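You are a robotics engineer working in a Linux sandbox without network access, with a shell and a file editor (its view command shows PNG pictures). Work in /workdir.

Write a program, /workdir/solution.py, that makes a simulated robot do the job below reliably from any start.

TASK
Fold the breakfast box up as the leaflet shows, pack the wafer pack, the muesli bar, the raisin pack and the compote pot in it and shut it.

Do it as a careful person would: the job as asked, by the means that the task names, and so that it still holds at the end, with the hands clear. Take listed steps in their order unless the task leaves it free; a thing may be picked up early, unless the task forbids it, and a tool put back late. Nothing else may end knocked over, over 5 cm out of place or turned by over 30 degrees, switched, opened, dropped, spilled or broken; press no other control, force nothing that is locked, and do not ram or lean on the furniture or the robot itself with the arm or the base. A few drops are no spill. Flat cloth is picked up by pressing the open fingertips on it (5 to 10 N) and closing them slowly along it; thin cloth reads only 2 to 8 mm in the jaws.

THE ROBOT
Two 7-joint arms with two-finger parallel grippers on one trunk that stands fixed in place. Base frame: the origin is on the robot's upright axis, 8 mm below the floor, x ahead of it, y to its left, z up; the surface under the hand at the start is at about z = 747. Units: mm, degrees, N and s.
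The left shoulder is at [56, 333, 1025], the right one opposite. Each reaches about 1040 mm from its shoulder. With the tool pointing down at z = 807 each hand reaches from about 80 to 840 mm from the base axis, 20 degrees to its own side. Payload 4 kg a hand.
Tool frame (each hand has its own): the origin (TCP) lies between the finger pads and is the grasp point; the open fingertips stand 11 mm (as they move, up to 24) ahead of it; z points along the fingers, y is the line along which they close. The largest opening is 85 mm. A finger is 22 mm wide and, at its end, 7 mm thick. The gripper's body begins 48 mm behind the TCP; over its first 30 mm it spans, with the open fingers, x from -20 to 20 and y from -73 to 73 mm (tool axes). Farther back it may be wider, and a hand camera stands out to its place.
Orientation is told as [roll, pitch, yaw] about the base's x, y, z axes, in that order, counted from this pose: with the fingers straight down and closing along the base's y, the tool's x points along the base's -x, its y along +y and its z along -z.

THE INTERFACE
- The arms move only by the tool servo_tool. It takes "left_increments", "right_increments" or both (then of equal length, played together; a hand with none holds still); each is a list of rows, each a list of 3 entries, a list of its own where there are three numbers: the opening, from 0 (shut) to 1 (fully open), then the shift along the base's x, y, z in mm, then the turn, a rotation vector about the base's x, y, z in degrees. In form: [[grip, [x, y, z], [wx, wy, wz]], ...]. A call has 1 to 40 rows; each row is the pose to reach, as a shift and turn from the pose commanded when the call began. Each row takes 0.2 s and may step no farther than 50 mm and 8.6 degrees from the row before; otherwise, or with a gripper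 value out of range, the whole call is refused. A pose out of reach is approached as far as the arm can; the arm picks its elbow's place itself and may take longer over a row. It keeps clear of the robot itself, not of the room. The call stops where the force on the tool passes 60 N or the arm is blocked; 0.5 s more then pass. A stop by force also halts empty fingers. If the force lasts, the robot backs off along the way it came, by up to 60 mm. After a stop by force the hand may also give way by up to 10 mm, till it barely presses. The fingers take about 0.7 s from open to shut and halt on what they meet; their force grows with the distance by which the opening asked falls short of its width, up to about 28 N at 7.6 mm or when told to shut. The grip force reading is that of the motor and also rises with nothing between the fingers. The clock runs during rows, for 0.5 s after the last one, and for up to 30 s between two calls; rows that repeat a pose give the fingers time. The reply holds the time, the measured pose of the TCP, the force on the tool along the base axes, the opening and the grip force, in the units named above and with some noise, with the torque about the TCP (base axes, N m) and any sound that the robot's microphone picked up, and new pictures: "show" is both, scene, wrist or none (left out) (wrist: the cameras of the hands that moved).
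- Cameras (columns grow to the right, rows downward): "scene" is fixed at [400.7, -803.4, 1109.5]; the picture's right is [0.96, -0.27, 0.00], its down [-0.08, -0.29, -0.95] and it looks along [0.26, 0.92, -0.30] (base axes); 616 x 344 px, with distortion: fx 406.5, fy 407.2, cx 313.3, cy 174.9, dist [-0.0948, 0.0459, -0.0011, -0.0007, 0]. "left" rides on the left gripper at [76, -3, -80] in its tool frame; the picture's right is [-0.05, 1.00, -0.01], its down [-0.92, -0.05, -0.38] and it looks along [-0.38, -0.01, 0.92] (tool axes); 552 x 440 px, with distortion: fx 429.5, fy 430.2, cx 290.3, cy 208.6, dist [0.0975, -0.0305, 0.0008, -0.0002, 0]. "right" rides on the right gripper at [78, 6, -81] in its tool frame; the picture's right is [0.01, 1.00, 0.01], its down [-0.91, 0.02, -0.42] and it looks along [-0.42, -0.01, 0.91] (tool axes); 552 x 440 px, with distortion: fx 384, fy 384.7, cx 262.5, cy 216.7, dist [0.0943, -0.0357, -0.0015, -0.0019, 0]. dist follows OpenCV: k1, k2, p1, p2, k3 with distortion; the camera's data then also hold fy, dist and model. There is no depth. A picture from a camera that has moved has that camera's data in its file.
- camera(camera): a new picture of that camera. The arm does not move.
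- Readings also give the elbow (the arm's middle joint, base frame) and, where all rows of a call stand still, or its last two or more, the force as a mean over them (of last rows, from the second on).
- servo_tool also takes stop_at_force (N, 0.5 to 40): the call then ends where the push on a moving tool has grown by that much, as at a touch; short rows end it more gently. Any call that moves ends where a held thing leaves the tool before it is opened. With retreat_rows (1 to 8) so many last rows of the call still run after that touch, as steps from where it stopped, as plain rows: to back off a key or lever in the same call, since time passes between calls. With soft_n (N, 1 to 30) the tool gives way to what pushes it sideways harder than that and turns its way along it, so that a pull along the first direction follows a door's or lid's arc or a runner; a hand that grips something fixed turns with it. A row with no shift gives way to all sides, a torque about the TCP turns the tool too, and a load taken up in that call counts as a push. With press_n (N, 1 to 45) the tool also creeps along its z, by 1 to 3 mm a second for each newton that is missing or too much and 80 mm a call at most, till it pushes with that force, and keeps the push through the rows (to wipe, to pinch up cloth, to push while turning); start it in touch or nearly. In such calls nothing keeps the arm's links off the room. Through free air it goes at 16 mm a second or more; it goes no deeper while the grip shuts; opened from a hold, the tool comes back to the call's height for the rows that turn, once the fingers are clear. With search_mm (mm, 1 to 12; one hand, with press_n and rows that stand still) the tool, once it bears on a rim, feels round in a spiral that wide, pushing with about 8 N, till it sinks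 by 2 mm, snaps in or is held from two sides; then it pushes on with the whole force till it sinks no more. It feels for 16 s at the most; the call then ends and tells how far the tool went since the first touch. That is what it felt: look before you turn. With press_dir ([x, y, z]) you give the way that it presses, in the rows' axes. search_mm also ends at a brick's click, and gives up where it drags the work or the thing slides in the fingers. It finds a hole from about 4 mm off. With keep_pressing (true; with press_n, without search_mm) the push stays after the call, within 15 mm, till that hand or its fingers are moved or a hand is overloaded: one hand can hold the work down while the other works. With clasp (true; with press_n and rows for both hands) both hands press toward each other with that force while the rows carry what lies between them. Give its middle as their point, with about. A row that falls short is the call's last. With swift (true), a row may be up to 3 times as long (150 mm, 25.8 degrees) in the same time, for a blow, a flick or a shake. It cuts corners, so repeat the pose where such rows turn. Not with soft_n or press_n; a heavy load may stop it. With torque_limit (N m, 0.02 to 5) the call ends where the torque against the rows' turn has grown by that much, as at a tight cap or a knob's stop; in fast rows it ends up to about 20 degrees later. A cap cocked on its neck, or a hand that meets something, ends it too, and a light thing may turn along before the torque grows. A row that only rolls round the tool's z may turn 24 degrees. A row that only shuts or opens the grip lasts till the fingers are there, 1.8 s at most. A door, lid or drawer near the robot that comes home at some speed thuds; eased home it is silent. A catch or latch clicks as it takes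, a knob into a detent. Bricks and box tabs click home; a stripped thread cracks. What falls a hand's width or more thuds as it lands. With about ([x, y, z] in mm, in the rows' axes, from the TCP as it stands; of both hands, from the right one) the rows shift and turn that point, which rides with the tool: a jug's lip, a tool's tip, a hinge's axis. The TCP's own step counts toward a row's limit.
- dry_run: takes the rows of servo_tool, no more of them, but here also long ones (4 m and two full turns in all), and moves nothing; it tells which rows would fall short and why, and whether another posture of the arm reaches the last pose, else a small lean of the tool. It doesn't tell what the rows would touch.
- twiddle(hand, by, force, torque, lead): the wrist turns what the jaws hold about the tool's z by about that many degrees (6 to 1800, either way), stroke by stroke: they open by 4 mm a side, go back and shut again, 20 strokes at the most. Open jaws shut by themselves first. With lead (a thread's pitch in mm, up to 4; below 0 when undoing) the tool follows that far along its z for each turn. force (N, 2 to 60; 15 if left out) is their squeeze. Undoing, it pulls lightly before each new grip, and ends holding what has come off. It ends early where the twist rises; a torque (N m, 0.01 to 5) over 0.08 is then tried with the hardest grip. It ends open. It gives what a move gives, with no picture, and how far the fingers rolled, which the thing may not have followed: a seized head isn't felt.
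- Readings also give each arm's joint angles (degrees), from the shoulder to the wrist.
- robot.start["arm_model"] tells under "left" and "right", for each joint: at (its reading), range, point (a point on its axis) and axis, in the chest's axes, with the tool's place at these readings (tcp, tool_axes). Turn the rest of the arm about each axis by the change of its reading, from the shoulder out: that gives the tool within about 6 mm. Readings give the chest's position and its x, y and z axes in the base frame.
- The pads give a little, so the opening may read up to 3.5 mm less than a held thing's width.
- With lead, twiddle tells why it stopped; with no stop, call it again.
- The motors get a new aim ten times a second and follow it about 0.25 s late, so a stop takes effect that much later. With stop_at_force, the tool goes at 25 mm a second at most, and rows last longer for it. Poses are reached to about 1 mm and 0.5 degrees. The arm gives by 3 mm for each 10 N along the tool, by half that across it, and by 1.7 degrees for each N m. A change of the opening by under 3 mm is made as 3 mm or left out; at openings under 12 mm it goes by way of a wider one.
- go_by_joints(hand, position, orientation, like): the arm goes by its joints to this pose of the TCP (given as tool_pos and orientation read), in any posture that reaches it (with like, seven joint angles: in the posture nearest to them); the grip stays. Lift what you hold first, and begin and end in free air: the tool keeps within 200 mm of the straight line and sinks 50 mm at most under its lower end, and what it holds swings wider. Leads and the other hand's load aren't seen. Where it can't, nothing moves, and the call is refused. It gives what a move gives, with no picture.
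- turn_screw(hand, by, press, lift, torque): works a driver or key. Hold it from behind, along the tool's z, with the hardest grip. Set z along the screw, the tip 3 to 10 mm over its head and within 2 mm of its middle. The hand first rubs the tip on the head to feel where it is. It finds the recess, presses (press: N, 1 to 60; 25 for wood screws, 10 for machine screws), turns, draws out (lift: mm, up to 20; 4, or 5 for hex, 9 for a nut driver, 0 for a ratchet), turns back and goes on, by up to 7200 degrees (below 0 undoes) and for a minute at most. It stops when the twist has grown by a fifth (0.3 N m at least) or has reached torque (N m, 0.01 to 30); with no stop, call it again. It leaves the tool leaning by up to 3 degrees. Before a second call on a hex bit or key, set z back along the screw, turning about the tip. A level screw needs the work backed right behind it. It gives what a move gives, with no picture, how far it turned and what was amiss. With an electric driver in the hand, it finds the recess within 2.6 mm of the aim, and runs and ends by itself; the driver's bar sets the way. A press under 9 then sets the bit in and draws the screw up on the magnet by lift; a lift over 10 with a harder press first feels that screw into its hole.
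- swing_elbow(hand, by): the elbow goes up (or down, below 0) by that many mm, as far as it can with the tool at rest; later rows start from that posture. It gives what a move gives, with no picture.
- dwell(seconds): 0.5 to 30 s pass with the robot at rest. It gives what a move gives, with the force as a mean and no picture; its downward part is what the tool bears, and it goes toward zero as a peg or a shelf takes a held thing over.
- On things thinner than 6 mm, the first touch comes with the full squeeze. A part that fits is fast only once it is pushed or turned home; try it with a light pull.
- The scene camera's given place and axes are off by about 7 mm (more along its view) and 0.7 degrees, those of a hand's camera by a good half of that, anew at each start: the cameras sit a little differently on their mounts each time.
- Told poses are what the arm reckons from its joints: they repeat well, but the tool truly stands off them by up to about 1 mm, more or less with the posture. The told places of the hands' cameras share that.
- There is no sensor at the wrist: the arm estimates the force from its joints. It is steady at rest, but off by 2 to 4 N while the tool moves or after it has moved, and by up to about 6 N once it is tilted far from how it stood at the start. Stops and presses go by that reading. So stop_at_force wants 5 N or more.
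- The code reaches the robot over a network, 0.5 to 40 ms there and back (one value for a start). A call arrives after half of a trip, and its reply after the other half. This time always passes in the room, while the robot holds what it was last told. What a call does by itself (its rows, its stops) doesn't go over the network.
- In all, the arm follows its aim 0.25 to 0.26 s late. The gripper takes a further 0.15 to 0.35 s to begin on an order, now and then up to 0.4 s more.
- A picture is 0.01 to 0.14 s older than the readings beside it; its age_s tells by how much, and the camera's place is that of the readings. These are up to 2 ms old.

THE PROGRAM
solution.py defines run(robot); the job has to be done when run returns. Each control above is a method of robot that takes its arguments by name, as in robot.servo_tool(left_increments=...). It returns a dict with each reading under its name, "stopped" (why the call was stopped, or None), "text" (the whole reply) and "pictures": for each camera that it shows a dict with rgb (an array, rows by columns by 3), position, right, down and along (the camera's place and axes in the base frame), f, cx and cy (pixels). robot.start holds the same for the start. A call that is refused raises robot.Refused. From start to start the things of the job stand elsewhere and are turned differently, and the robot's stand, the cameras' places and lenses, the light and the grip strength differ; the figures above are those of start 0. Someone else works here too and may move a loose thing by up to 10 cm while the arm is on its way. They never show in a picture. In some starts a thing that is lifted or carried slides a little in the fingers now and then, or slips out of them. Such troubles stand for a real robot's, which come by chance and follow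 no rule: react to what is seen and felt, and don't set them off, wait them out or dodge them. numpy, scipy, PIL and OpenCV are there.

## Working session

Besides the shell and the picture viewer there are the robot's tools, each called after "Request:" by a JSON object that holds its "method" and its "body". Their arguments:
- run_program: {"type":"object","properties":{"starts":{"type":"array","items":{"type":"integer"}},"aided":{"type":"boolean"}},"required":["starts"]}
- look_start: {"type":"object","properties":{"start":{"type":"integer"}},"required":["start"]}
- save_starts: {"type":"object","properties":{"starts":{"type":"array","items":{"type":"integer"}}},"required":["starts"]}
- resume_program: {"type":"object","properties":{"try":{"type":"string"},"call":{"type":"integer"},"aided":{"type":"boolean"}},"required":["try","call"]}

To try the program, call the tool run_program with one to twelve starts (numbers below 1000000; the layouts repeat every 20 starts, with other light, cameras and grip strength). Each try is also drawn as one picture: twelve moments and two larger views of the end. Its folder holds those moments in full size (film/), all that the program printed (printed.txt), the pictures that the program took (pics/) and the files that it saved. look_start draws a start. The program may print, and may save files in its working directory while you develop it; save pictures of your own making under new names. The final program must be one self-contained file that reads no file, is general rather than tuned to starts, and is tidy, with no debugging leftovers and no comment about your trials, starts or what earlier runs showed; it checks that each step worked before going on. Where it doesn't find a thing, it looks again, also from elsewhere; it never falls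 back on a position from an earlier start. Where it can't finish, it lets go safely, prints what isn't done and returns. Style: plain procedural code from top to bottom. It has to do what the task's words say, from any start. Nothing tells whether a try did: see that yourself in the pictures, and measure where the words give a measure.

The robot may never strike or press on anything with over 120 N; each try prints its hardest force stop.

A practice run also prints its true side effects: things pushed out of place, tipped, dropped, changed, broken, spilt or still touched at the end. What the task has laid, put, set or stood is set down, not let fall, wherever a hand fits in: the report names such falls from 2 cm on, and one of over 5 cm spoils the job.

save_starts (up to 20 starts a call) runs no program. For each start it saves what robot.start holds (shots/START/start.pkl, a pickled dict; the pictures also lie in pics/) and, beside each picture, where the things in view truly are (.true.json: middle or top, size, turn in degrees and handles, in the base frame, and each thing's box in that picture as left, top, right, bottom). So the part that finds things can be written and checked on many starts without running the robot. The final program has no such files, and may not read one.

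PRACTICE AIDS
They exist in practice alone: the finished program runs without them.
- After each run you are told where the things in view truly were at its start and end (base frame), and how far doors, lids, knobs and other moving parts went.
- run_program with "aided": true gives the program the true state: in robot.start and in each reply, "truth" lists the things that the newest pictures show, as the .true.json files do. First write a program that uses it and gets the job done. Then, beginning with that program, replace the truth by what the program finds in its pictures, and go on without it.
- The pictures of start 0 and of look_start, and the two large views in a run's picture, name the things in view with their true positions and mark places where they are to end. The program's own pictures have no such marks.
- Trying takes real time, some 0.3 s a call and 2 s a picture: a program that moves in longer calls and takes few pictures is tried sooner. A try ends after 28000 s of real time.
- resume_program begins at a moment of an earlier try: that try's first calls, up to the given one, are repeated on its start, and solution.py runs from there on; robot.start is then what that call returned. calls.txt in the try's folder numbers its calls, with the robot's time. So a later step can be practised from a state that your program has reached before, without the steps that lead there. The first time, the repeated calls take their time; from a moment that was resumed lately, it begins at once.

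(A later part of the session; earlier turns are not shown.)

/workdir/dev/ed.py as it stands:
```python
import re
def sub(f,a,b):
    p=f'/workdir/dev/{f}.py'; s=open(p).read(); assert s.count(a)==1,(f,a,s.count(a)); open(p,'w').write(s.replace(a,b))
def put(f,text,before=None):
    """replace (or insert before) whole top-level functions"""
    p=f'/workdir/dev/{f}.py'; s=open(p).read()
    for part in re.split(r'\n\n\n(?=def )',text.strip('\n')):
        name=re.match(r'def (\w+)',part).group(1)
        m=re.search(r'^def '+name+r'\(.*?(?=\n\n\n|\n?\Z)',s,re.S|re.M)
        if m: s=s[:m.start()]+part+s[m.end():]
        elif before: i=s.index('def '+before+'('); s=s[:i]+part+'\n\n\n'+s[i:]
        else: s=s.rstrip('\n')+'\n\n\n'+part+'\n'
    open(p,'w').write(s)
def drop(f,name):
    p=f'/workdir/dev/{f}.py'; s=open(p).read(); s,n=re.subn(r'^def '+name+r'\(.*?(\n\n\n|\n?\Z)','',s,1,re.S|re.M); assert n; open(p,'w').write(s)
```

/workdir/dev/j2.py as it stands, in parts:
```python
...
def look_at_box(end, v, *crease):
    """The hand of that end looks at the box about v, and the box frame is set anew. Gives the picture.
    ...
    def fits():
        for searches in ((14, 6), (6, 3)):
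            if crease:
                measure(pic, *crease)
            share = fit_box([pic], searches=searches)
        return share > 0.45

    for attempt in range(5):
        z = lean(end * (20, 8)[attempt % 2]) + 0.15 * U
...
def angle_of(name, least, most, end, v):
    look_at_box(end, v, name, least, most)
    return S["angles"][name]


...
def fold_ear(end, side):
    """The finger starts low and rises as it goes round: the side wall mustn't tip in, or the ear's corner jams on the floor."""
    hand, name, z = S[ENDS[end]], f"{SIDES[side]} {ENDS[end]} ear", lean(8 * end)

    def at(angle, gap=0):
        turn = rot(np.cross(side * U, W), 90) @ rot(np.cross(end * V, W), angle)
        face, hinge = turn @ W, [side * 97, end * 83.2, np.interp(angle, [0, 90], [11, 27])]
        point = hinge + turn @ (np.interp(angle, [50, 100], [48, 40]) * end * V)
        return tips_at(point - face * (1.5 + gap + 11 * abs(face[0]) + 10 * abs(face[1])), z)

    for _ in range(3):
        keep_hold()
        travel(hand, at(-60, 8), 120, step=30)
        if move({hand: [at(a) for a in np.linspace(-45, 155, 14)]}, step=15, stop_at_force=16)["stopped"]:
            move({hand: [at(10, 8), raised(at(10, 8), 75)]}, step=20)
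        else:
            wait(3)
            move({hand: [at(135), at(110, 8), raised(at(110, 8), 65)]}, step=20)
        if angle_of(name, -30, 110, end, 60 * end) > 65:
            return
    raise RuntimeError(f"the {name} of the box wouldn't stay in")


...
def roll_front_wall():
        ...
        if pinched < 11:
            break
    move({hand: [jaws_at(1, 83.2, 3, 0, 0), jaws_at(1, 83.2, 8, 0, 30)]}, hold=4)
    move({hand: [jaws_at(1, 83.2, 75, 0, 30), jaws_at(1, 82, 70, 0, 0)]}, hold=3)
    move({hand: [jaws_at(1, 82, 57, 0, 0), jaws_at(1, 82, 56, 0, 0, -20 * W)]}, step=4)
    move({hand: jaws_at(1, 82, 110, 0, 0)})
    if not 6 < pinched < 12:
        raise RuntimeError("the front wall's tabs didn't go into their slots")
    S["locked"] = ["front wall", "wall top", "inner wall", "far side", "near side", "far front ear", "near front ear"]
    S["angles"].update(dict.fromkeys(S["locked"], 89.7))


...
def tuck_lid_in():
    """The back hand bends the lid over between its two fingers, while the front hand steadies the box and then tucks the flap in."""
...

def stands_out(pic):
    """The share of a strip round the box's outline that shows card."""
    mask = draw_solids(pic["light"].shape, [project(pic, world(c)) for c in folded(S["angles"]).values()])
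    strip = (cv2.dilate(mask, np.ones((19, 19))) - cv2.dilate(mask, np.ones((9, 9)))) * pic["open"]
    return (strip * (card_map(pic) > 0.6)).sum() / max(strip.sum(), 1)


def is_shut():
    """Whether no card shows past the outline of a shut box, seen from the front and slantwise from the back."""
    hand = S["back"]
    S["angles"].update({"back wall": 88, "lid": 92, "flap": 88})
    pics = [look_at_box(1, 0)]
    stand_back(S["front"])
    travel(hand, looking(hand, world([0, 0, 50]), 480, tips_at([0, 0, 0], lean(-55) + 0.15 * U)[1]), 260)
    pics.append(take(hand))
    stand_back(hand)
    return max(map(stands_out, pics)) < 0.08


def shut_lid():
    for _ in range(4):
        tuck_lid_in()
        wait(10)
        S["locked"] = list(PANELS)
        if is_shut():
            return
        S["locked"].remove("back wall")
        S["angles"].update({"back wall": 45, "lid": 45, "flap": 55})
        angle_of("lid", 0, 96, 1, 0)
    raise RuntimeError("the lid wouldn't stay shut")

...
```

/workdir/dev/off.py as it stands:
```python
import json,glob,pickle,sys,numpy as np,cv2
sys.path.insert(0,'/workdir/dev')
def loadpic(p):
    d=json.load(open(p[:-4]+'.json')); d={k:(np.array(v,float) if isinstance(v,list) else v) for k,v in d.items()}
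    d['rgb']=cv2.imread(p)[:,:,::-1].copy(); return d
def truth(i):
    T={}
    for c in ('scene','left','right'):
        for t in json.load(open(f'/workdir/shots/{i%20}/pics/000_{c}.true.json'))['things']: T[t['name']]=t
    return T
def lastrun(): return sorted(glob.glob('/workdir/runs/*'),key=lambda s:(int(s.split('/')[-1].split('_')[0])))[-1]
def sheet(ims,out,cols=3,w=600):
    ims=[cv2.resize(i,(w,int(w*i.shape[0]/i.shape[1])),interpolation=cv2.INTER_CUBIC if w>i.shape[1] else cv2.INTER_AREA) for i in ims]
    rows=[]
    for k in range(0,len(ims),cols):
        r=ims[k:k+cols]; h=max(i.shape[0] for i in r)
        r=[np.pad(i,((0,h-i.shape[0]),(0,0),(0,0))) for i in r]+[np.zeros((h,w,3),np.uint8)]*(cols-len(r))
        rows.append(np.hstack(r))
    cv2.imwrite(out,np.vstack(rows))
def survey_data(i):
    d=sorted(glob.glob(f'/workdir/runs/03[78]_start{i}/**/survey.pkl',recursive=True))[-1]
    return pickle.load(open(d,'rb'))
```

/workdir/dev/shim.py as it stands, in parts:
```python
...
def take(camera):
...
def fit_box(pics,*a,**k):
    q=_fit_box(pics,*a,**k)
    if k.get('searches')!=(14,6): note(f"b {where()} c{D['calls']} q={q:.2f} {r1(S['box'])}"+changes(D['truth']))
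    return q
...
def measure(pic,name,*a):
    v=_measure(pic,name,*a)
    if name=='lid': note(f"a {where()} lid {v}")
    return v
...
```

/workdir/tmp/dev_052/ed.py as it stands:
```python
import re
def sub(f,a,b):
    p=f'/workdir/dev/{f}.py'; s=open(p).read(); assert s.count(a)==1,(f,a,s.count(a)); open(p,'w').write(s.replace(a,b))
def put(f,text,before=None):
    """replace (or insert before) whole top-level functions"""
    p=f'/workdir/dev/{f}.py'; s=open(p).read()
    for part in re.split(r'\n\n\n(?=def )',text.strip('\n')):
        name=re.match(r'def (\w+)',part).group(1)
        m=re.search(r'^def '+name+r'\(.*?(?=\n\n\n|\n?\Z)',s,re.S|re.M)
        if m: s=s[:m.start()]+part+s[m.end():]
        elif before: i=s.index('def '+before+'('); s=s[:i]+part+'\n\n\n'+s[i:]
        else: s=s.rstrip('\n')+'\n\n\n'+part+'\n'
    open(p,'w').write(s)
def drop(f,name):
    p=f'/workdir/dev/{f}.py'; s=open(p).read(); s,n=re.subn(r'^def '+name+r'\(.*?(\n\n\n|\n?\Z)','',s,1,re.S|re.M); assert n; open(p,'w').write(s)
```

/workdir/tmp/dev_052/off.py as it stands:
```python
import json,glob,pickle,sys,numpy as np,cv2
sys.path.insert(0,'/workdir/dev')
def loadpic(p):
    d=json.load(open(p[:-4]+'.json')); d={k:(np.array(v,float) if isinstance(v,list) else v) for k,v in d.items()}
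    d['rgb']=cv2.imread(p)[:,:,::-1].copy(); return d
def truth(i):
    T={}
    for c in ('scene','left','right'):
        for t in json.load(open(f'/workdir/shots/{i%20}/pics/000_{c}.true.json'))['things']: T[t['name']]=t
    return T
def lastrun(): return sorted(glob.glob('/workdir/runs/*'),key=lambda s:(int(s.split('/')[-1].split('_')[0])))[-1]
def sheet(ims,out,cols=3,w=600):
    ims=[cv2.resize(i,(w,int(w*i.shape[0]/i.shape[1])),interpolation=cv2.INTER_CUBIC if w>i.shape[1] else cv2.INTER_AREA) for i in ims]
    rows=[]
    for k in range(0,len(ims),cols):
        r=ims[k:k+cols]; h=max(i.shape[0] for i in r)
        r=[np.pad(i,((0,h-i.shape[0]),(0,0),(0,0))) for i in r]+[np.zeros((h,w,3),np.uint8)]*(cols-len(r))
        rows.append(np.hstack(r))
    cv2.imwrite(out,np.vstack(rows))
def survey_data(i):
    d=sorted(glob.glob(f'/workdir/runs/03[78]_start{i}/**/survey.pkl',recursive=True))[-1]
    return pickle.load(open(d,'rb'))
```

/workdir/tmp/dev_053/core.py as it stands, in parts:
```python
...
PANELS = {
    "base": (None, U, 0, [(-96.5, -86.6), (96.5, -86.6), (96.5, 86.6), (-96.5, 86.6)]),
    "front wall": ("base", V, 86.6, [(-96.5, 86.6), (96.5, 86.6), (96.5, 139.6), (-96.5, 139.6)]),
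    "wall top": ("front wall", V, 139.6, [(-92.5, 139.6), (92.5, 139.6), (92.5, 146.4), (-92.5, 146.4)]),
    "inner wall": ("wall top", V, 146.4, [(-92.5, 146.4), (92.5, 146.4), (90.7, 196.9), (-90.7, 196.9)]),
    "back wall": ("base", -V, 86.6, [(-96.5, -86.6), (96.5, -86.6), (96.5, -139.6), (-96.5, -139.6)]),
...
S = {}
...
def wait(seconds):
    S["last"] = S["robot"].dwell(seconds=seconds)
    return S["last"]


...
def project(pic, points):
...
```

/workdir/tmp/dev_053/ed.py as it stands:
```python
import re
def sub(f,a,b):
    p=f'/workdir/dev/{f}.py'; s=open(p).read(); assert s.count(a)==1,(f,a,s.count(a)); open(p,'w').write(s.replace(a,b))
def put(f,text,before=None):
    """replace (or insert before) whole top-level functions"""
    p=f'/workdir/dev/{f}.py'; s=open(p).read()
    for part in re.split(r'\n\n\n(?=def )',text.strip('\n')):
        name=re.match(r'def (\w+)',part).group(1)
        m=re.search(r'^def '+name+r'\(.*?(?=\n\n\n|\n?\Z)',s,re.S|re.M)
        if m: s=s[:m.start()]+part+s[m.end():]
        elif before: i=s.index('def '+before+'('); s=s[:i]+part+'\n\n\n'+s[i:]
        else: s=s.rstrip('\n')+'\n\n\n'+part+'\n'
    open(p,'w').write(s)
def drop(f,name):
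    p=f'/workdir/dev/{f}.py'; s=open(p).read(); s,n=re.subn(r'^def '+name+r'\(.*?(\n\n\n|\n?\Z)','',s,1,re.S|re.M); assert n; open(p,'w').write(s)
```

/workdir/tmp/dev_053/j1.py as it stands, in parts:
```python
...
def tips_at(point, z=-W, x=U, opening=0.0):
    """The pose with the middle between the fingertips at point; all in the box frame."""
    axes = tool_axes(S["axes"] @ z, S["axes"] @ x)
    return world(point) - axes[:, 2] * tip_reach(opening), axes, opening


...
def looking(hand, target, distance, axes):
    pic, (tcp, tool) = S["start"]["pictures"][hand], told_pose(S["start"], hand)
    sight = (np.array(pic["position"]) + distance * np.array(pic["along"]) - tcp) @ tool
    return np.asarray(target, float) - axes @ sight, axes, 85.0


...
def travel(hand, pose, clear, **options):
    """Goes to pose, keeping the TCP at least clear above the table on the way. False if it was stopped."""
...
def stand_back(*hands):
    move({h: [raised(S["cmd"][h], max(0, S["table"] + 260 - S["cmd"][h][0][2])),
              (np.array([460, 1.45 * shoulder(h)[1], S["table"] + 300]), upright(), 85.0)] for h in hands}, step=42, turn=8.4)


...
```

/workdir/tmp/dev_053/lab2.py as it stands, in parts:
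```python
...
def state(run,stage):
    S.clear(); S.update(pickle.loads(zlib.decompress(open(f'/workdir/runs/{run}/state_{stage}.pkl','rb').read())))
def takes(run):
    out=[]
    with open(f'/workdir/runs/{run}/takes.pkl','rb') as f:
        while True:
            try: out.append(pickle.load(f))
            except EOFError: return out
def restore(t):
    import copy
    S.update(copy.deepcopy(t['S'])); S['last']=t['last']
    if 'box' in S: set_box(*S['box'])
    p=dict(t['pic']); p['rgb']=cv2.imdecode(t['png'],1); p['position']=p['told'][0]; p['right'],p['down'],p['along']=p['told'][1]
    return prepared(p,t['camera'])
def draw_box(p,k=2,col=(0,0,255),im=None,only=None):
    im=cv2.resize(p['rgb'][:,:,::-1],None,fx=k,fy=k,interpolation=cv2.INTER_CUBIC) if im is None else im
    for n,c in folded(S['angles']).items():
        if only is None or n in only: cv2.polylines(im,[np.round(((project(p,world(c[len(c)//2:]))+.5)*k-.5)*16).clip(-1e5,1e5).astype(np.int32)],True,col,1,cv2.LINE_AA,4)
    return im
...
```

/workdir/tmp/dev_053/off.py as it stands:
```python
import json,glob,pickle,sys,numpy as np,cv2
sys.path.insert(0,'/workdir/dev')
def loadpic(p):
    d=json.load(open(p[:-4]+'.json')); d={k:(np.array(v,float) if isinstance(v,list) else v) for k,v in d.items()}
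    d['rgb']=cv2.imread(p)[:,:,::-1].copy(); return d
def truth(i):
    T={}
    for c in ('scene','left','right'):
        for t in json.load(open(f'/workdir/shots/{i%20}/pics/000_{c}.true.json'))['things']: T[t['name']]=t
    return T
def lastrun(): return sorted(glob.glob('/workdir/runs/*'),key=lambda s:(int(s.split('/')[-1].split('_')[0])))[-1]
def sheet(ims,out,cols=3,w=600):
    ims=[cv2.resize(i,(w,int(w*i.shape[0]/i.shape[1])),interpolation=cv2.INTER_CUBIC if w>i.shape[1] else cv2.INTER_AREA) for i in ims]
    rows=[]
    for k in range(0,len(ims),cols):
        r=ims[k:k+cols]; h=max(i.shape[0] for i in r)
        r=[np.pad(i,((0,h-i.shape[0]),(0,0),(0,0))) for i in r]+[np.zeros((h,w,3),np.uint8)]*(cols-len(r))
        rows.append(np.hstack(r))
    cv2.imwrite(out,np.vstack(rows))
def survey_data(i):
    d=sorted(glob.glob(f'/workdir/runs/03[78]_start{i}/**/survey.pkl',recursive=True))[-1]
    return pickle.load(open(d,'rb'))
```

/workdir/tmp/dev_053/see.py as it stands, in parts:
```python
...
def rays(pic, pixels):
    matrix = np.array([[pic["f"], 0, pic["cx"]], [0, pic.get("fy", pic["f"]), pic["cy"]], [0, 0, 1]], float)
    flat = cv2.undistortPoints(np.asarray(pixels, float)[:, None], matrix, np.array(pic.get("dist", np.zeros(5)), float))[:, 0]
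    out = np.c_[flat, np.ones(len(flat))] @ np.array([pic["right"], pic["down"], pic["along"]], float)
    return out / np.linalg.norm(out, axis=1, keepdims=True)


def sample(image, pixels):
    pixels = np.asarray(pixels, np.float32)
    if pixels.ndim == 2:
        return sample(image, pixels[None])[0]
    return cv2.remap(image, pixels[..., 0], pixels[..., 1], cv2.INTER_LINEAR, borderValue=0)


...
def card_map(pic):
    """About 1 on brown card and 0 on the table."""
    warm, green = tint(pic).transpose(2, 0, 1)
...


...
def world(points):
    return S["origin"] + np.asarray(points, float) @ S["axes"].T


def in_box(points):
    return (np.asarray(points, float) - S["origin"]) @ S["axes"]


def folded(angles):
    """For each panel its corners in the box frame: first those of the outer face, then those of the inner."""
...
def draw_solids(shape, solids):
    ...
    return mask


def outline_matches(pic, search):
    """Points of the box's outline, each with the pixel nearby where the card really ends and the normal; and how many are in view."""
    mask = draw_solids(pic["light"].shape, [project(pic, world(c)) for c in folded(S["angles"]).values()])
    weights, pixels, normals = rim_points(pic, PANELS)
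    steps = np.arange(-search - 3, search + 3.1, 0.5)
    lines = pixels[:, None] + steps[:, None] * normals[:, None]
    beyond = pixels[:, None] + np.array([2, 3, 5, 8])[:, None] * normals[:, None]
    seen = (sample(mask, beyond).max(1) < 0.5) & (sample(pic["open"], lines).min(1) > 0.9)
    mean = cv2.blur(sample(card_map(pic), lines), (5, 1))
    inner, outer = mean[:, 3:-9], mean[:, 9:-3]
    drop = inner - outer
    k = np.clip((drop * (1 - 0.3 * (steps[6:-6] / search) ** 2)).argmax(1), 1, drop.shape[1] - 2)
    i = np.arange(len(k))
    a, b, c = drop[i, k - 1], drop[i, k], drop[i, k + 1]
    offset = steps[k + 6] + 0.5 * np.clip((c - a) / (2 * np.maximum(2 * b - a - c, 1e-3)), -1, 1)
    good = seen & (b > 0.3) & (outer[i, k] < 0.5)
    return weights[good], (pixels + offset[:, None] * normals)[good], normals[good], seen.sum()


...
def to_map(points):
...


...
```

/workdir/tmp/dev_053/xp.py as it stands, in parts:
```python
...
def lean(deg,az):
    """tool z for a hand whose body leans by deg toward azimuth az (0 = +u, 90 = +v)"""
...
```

View /workdir/tmp/a.png

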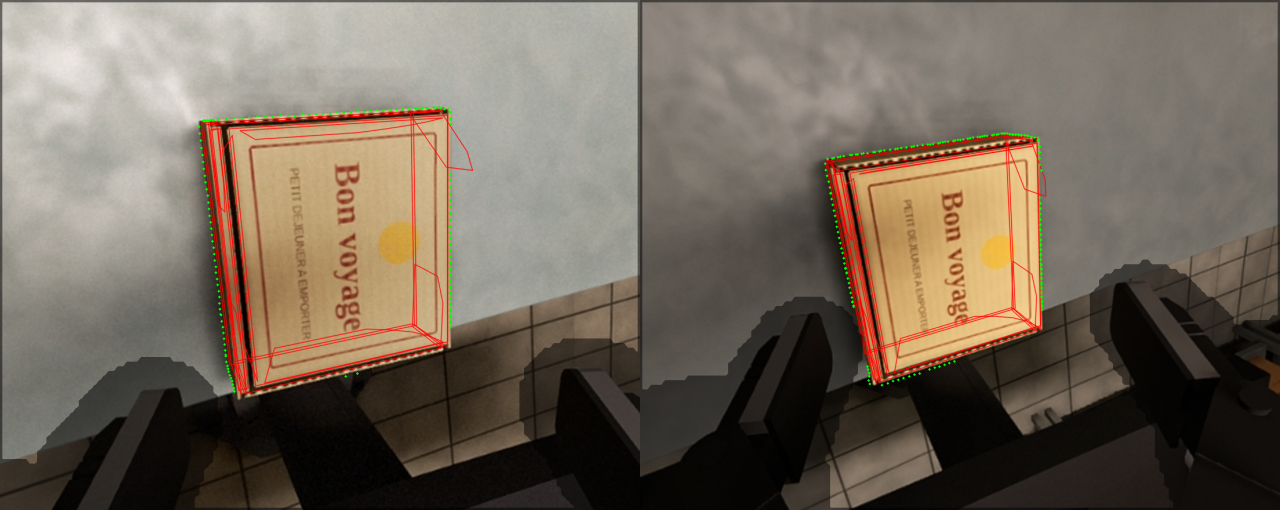

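```bash
cd /workdir && cat > tmp/e.py <<'E'
import sys; sys.path.insert(0,'/workdir/dev')
from ed import *
put('j2','''
def stands_out(pic):
    """The share of a strip round the box's outline that shows card, where it has the table behind it."""
    mask = draw_solids(pic["light"].shape, [project(pic, world(c)) for c in folded(S["angles"]).values()])
    strip = (cv2.dilate(mask, np.ones((19, 19))) - cv2.dilate(mask, np.ones((9, 9)))) * pic["open"] > 0.9
    counted = over_table(pic, np.argwhere(strip)[:, ::-1])
    return (card_map(pic)[strip][counted] > 0.6).sum() / max(counted.sum(), 1)


def is_shut():
    """Whether no card shows past the outline of a shut box, seen from the front and slantwise from the back."""
    hand = S["back"]
    S["angles"].update({"back wall": 88, "lid": 92, "flap": 88, "far back ear": 90, "near back ear": 90})
    S["locked"] = list(PANELS)
    pics = [look_at_box(1, 0)]
    stand_back(S["front"])
    travel(hand, looking(hand, world([0, 0, 50]), 480, tips_at([0, 0, 0], lean(-55) + 0.15 * U)[1]), 260)
    pics.append(take(hand))
    stand_back(hand)
    return max(map(stands_out, pics)) < 0.08


def shut_lid():
    for _ in range(4):
        tuck_lid_in()
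        wait(10)
        if is_shut():
            return
    raise RuntimeError("the lid wouldn't stay shut")
''')
put('see','''
def over_table(pic, pixels):
    """Which of these pixels have the work top behind them, as far as it is mapped."""
    if "top" not in S:
        return np.ones(len(pixels), bool)
    sight = rays(pic, pixels)
    spots = pic["position"] + sight * (S["table"] - pic["position"][2]) / np.minimum(sight[:, 2:], -0.05)
    return sample(S["top"].astype(np.float32), to_map(spots)) > 0.9
''','disc')
E
python3 tmp/e.py; cat > tmp/v.py <<'E'
import sys; sys.path.insert(0,'/workdir/dev')
from lab2 import *
import re
for n in range(10):
    r=f'053_start{n}'; L=open(f'runs/{r}/log.txt').read(); c=int(re.search(r'^b look_at_box:16<shut_lid\S* c(\d+)',L,re.M)[1])
    state(r,'survey'); t=[t for t in takes(r) if t['call']==c][0]; p=restore(t); S['angles'].update({"far back ear": 90, "near back ear": 90}); q=fit_box([p])
    pre=L[:L.index('== pack_food')]; qs=sorted((float(b),a) for a,b in re.findall(r'^b look_at_box:\d+<(\S+ c\d+) q=([\d.]+)',pre,re.M))
    e=np.array([[float(x) for x in m] for m in re.findall(r'^b look.* box\[(.*?), (.*?), .*?\] (\S+)',pre,re.M)])
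    print(n,round(q,2),round(stands_out(p),3),qs[:2],np.abs(e).max(0),len(qs))
state('053_start3','survey')
for t in takes('054_start3'):
    if 'is_shut' in t['where'] and t['camera']=='right': print(round(stands_out(restore(t)),3))
E
python3 tmp/v.py
```

```text
0 0.77 0.0 [(0.58, 'hold:10 c181'), (0.66, 'see_packed:2 c474')] [2.3 1.9 0.4] 40
1 1.0 0.0 [(0.87, 'raise_front_wall:8 c364'), (0.87, 'slide_blank:9 c275')] [1.7 1.6 0.7] 39
2 0.72 0.0 [(0.64, 'crease:19 c231'), (0.66, 'slide_blank:9 c214')] [1.1 3.  0.7] 40
3 0.79 0.0 [(0.59, 'unhold:2 c203'), (0.63, 'hold:10 c168')] [1.  2.4 0.9] 40
4 0.79 0.0 [(0.6, 'hold:10 c296'), (0.61, 'slide_blank:9 c270')] [2.  2.1 0.7] 40
5 0.84 0.0 [(0.69, 'hold:10 c221'), (0.69, 'unhold:2 c255')] [2.5 1.5 0.5] 40
6 0.83 0.0 [(0.51, 'fold_ear:18 c169'), (0.57, 'unhold:2 c179')] [6.6 1.5 1.4] 41
7 0.82 0.0 [(0.64, 'slide_blank:9 c214'), (0.66, 'hold:10 c241')] [1.4 2.5 0.7] 40
8 0.95 0.0 [(0.81, 'slide_blank:9 c195'), (0.88, 'slide_blank:9 c202')] [2.4 2.7 0.6] 40
9 0.99 0.0 [(0.85, 'slide_blank:9 c250'), (0.88, 'slide_blank:9 c257')] [1.  1.5 0.7] 41
0.079
0.152
0.0
```

```bash
cd /workdir && cat > tmp/v.py <<'E'
import sys; sys.path.insert(0,'/workdir/dev')
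from lab2 import *
ims=[]
state('053_start3','survey')
t=[t for t in takes('054_start3') if 'is_shut' in t['where'] and t['camera']=='right'][0]
def pic(t):
    p=restore(t); im=draw_box(p,1); g=np.argwhere(np.ones(im.shape[:2]))[:,::-1]
    o=np.concatenate([over_table(p,x) for x in np.array_split(g,20)]).reshape(im.shape[:2]); im[~o]//=2; return im
ims.append(pic(t))
state('053_start6','survey'); ims.append(pic([t for t in takes('053_start6') if t['call']==169][0]))
sheet(ims,'tmp/a.png',2,552)
E
python3 tmp/v.py; grep -E '^b look' runs/053_start6/log.txt | head -14 | cut -c1-130
```

```text
b look_at_box:16<slide_blank:9 c105 q=0.99 [523.2, -23.3, 13.6] box[-0.1, 0.3, -0.1] 0.4
b look_at_box:16<slide_blank:9 c112 q=0.91 [482.9, 86.6, 1.1] box[0.1, 0.4, -0.1] -0.1
b look_at_box:16<slide_blank:9 c119 q=0.88 [479.9, 100.0, -0.1] box[0.1, 0.0, -0.1] 0.1
b look_at_box:16<hold:10 c125 q=0.73 [480.1, 99.5, -0.1] box[-0.1, 0.5, -0.1] 0.1
b look_at_box:16<crease:19 c135 q=0.73 [480.1, 99.9, -0.2] Ls=84 Lfe=-11 Lbe=-11 box[-1.1, 0.1, -0.1] 0.2
b look_at_box:16<unhold:2 c139 q=0.82 [477.9, 97.7, -0.3] box[-0.9, -0.7, -0.1] 0.3
b look_at_box:16<hold:10 c145 q=0.62 [477.8, 97.5, -0.2] box[-0.8, -0.5, -0.1] 0.2
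b look_at_box:16<crease:19 c155 q=0.78 [478.8, 97.3, -0.2] Rs=86 Rfe=-18 Rbe=-18 box[-0.8, -0.3, -0.1] 0.2
b look_at_box:16<hold:10 c162 q=0.80 [475.1, 99.5, 0.1] box[-0.1, -0.5, -0.1] -0.1
b look_at_box:16<fold_ear:18 c169 q=0.51 [481.6, 98.3, -1.3] Ls=77 Lbe=84 box[-6.6, 0.6, -0.1] 1.3
b look_at_box:16<fold_ear:18 c175 q=0.59 [481.2, 97.4, -1.4] Rs=82 Rbe=81 box[-6.3, 1.5, -0.1] 1.4
b look_at_box:16<unhold:2 c179 q=0.57 [479.2, 99.1, -1.0] box[-6.2, -0.2, -0.1] 1.0
b look_at_box:16<hold:10 c184 q=0.73 [473.7, 99.3, 0.2] box[-0.7, -0.3, -0.1] -0.2
b look_at_box:16<fold_ear:18 c190 q=0.77 [473.4, 99.4, 0.3] Rs=80 Rfe=83 box[-0.4, -0.4, -0.1] -0.3
```

View /workdir/tmp/a.png

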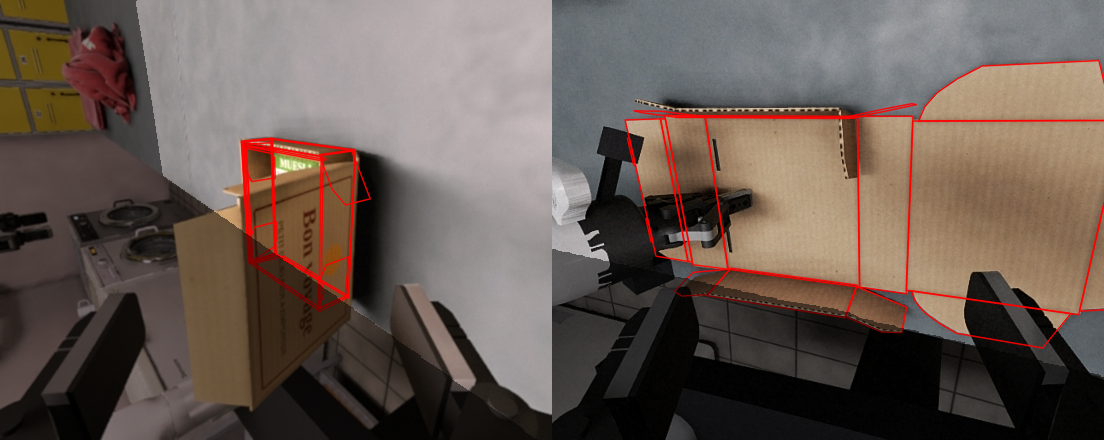

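```bash
cd /workdir && cat > tmp/v.py <<'E'
import sys; sys.path.insert(0,'/workdir/dev')
from lab2 import *
state('053_start6','survey'); p=restore([t for t in takes('053_start6') if t['call']==169][0]); S['angles']['far back ear']=84
print({k:round(v) for k,v in S['angles'].items()},S['brown'])
im=cv2.cvtColor((card_map(p)*200).clip(0,255).astype(np.uint8),cv2.COLOR_GRAY2BGR); im[p['open']<.5]//=2
for q in outline_matches(p,14)[1]: cv2.circle(im,tuple(map(int,q+.5)),1,(0,255,0),-1)
print(fit_box([p],searches=(14,)),S['box'],{k:round(v) for k,v in S['angles'].items()})
print(fit_box([p],searches=(6,3)),S['box'],{k:round(v) for k,v in S['angles'].items()})
sheet([im,draw_box(p,1)],'tmp/a.png',2,552)
E
python3 tmp/v.py
```

```text
{'far front ear': -6, 'far back ear': 84, 'far side': 83, 'near front ear': -13, 'near back ear': -19, 'near side': 82} {'left': np.float32(0.44196135), 'right': np.float32(0.39973012)}
0.48214285714285715 [481.83587897  97.76586699  -1.37826058] {'far front ear': 2, 'far back ear': 84, 'far side': 84, 'near front ear': -13, 'near back ear': -21, 'near side': 77}
0.554945054945055 [481.68838788  98.29695917  -1.32205602] {'far front ear': 2, 'far back ear': 84, 'far side': 84, 'near front ear': -13, 'near back ear': -23, 'near side': 77}
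```

View /workdir/tmp/a.png

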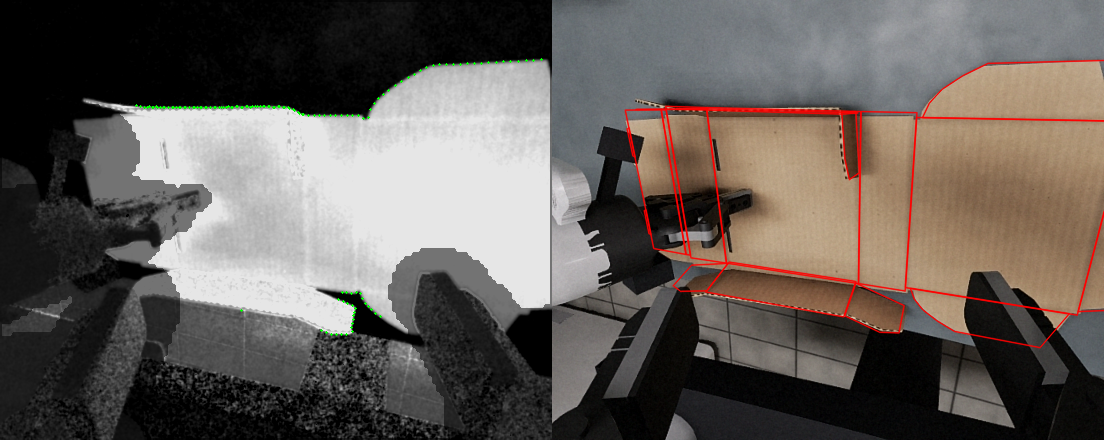

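```bash
cd /workdir && cat > tmp/e.py <<'E'
import sys; sys.path.insert(0,'/workdir/dev')
from ed import *
sub('see','normals[good], seen.sum()','normals[good], (good | seen & over_table(pic, pixels)).sum()')
sub('j2','''        return share > 0.45

    for attempt''','''        return share > 0.5

    if "far side" in S["angles"] and "far side" not in S["locked"]:
        S["angles"]["far side"] = min(S["angles"]["far side"], 76)  # seen edge-on, its sag would pass for a shift of the box
    for attempt''')
sub('j2','lean(-55) + 0.15 * U)[1]), 260)','lean(-55) + 0.3 * U)[1]), 260)')
sub('j2','pics)) < 0.08','pics)) < 0.04')
sub('j2','''        if angle_of(name, -30, 110, end, 60 * end) > 65:
''','''        if angle_of(name, -30, 110, end, 60 * end) > 65:
            S["locked"].append(name)
''')
sub('j2','''    S["locked"] = ["front wall", "wall top", "inner wall", "far side", "near side", "far front ear", "near front ear"]
    S["angles"].update(dict.fromkeys(S["locked"], 89.7))''','''    for name in ("front wall", "wall top", "inner wall", "far side", "near side", "far front ear", "near front ear"):
        S["angles"][name] = 89.7
        S["locked"].append(name)''')
E
python3 tmp/e.py; cat > tmp/v.py <<'E'
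import sys; sys.path.insert(0,'/workdir/dev')
from lab2 import *
import re
from multiprocessing import Pool
RANGE={'side':(0,102),'ear':(-30,110),'wall':(0,70),'flap':(0,64),'wing':(0,110)}
def one(r):
    L=open(f'runs/{r}/log.txt').read(); want={int(m[0]):m[1] for m in re.findall(r'^a \S+ c(\d+) ([a-z ]+) ',L,re.M)}
    end=int(re.search(r'== pack_food c(\d+)',L)[1]); state(r,'survey'); out=[]
    for t in takes(r):
        if 'look_at_box' not in t['where'] or t['call']>end: continue
        p=restore(t); b=t['truth']['breakfast box']; name=want.get(t['call'])
        if np.linalg.norm(in_box(b['centre'])[:2])>12: continue
        if "far side" in S["angles"] and "far side" not in S["locked"]: S["angles"]["far side"]=min(S["angles"]["far side"],76)
        for se in ((14,6),(6,3)):
            if name: measure(p,name,*RANGE[name.split()[-1]])
            q=fit_box([p],searches=se)
        e=in_box(b['centre']); out.append((q,e[0],e[1],(b['yaw']-S['box'][2])%360-180,t['call']))
    o=np.array(out); k=np.abs(o[:,1:3]).max(1).argmax()
    return f"{r} minq {o[:,0].min():.2f}@{o[o[:,0].argmin(),4]:.0f} maxerr {np.abs(o[:,1:4]).max(0).round(1)} @{o[k,4]:.0f}"
with Pool(4) as P: print('\n'.join(P.map(one,[f'053_start{n}' for n in range(10)])))
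E
nproc; time python3 tmp/v.py
```

```text
2
053_start0 minq 0.84@227 maxerr [2.3 1.9 0.4] @481
053_start1 minq 0.87@275 maxerr [1.7 1.6 0.7] @433
053_start2 minq 0.79@231 maxerr [1.1 3.  0.7] @464
053_start3 minq 0.76@203 maxerr [1.  2.4 0.9] @236
053_start4 minq 0.77@389 maxerr [2.  2.1 0.7] @415
053_start5 minq 0.78@255 maxerr [2.5 1.5 0.5] @221
053_start6 minq 0.80@179 maxerr [1.1 0.9 0.7] @135
053_start7 minq 0.76@214 maxerr [2.  2.5 0.7] @236
053_start8 minq 0.81@195 maxerr [2.2 2.7 0.6] @337
053_start9 minq 0.88@257 maxerr [1.  1.5 0.6] @278
real	0m48.508s
user	1m35.366s
sys	0m0.370s
```

```bash
cd /workdir && python3 - <<'E'
import sys; sys.path.insert(0,'/workdir/dev')
from ed import *
sub('j2','return share > 0.5\n','return share > 0.6 - 0.05 * attempt\n')
E
./M
```

```text
(no output)
```

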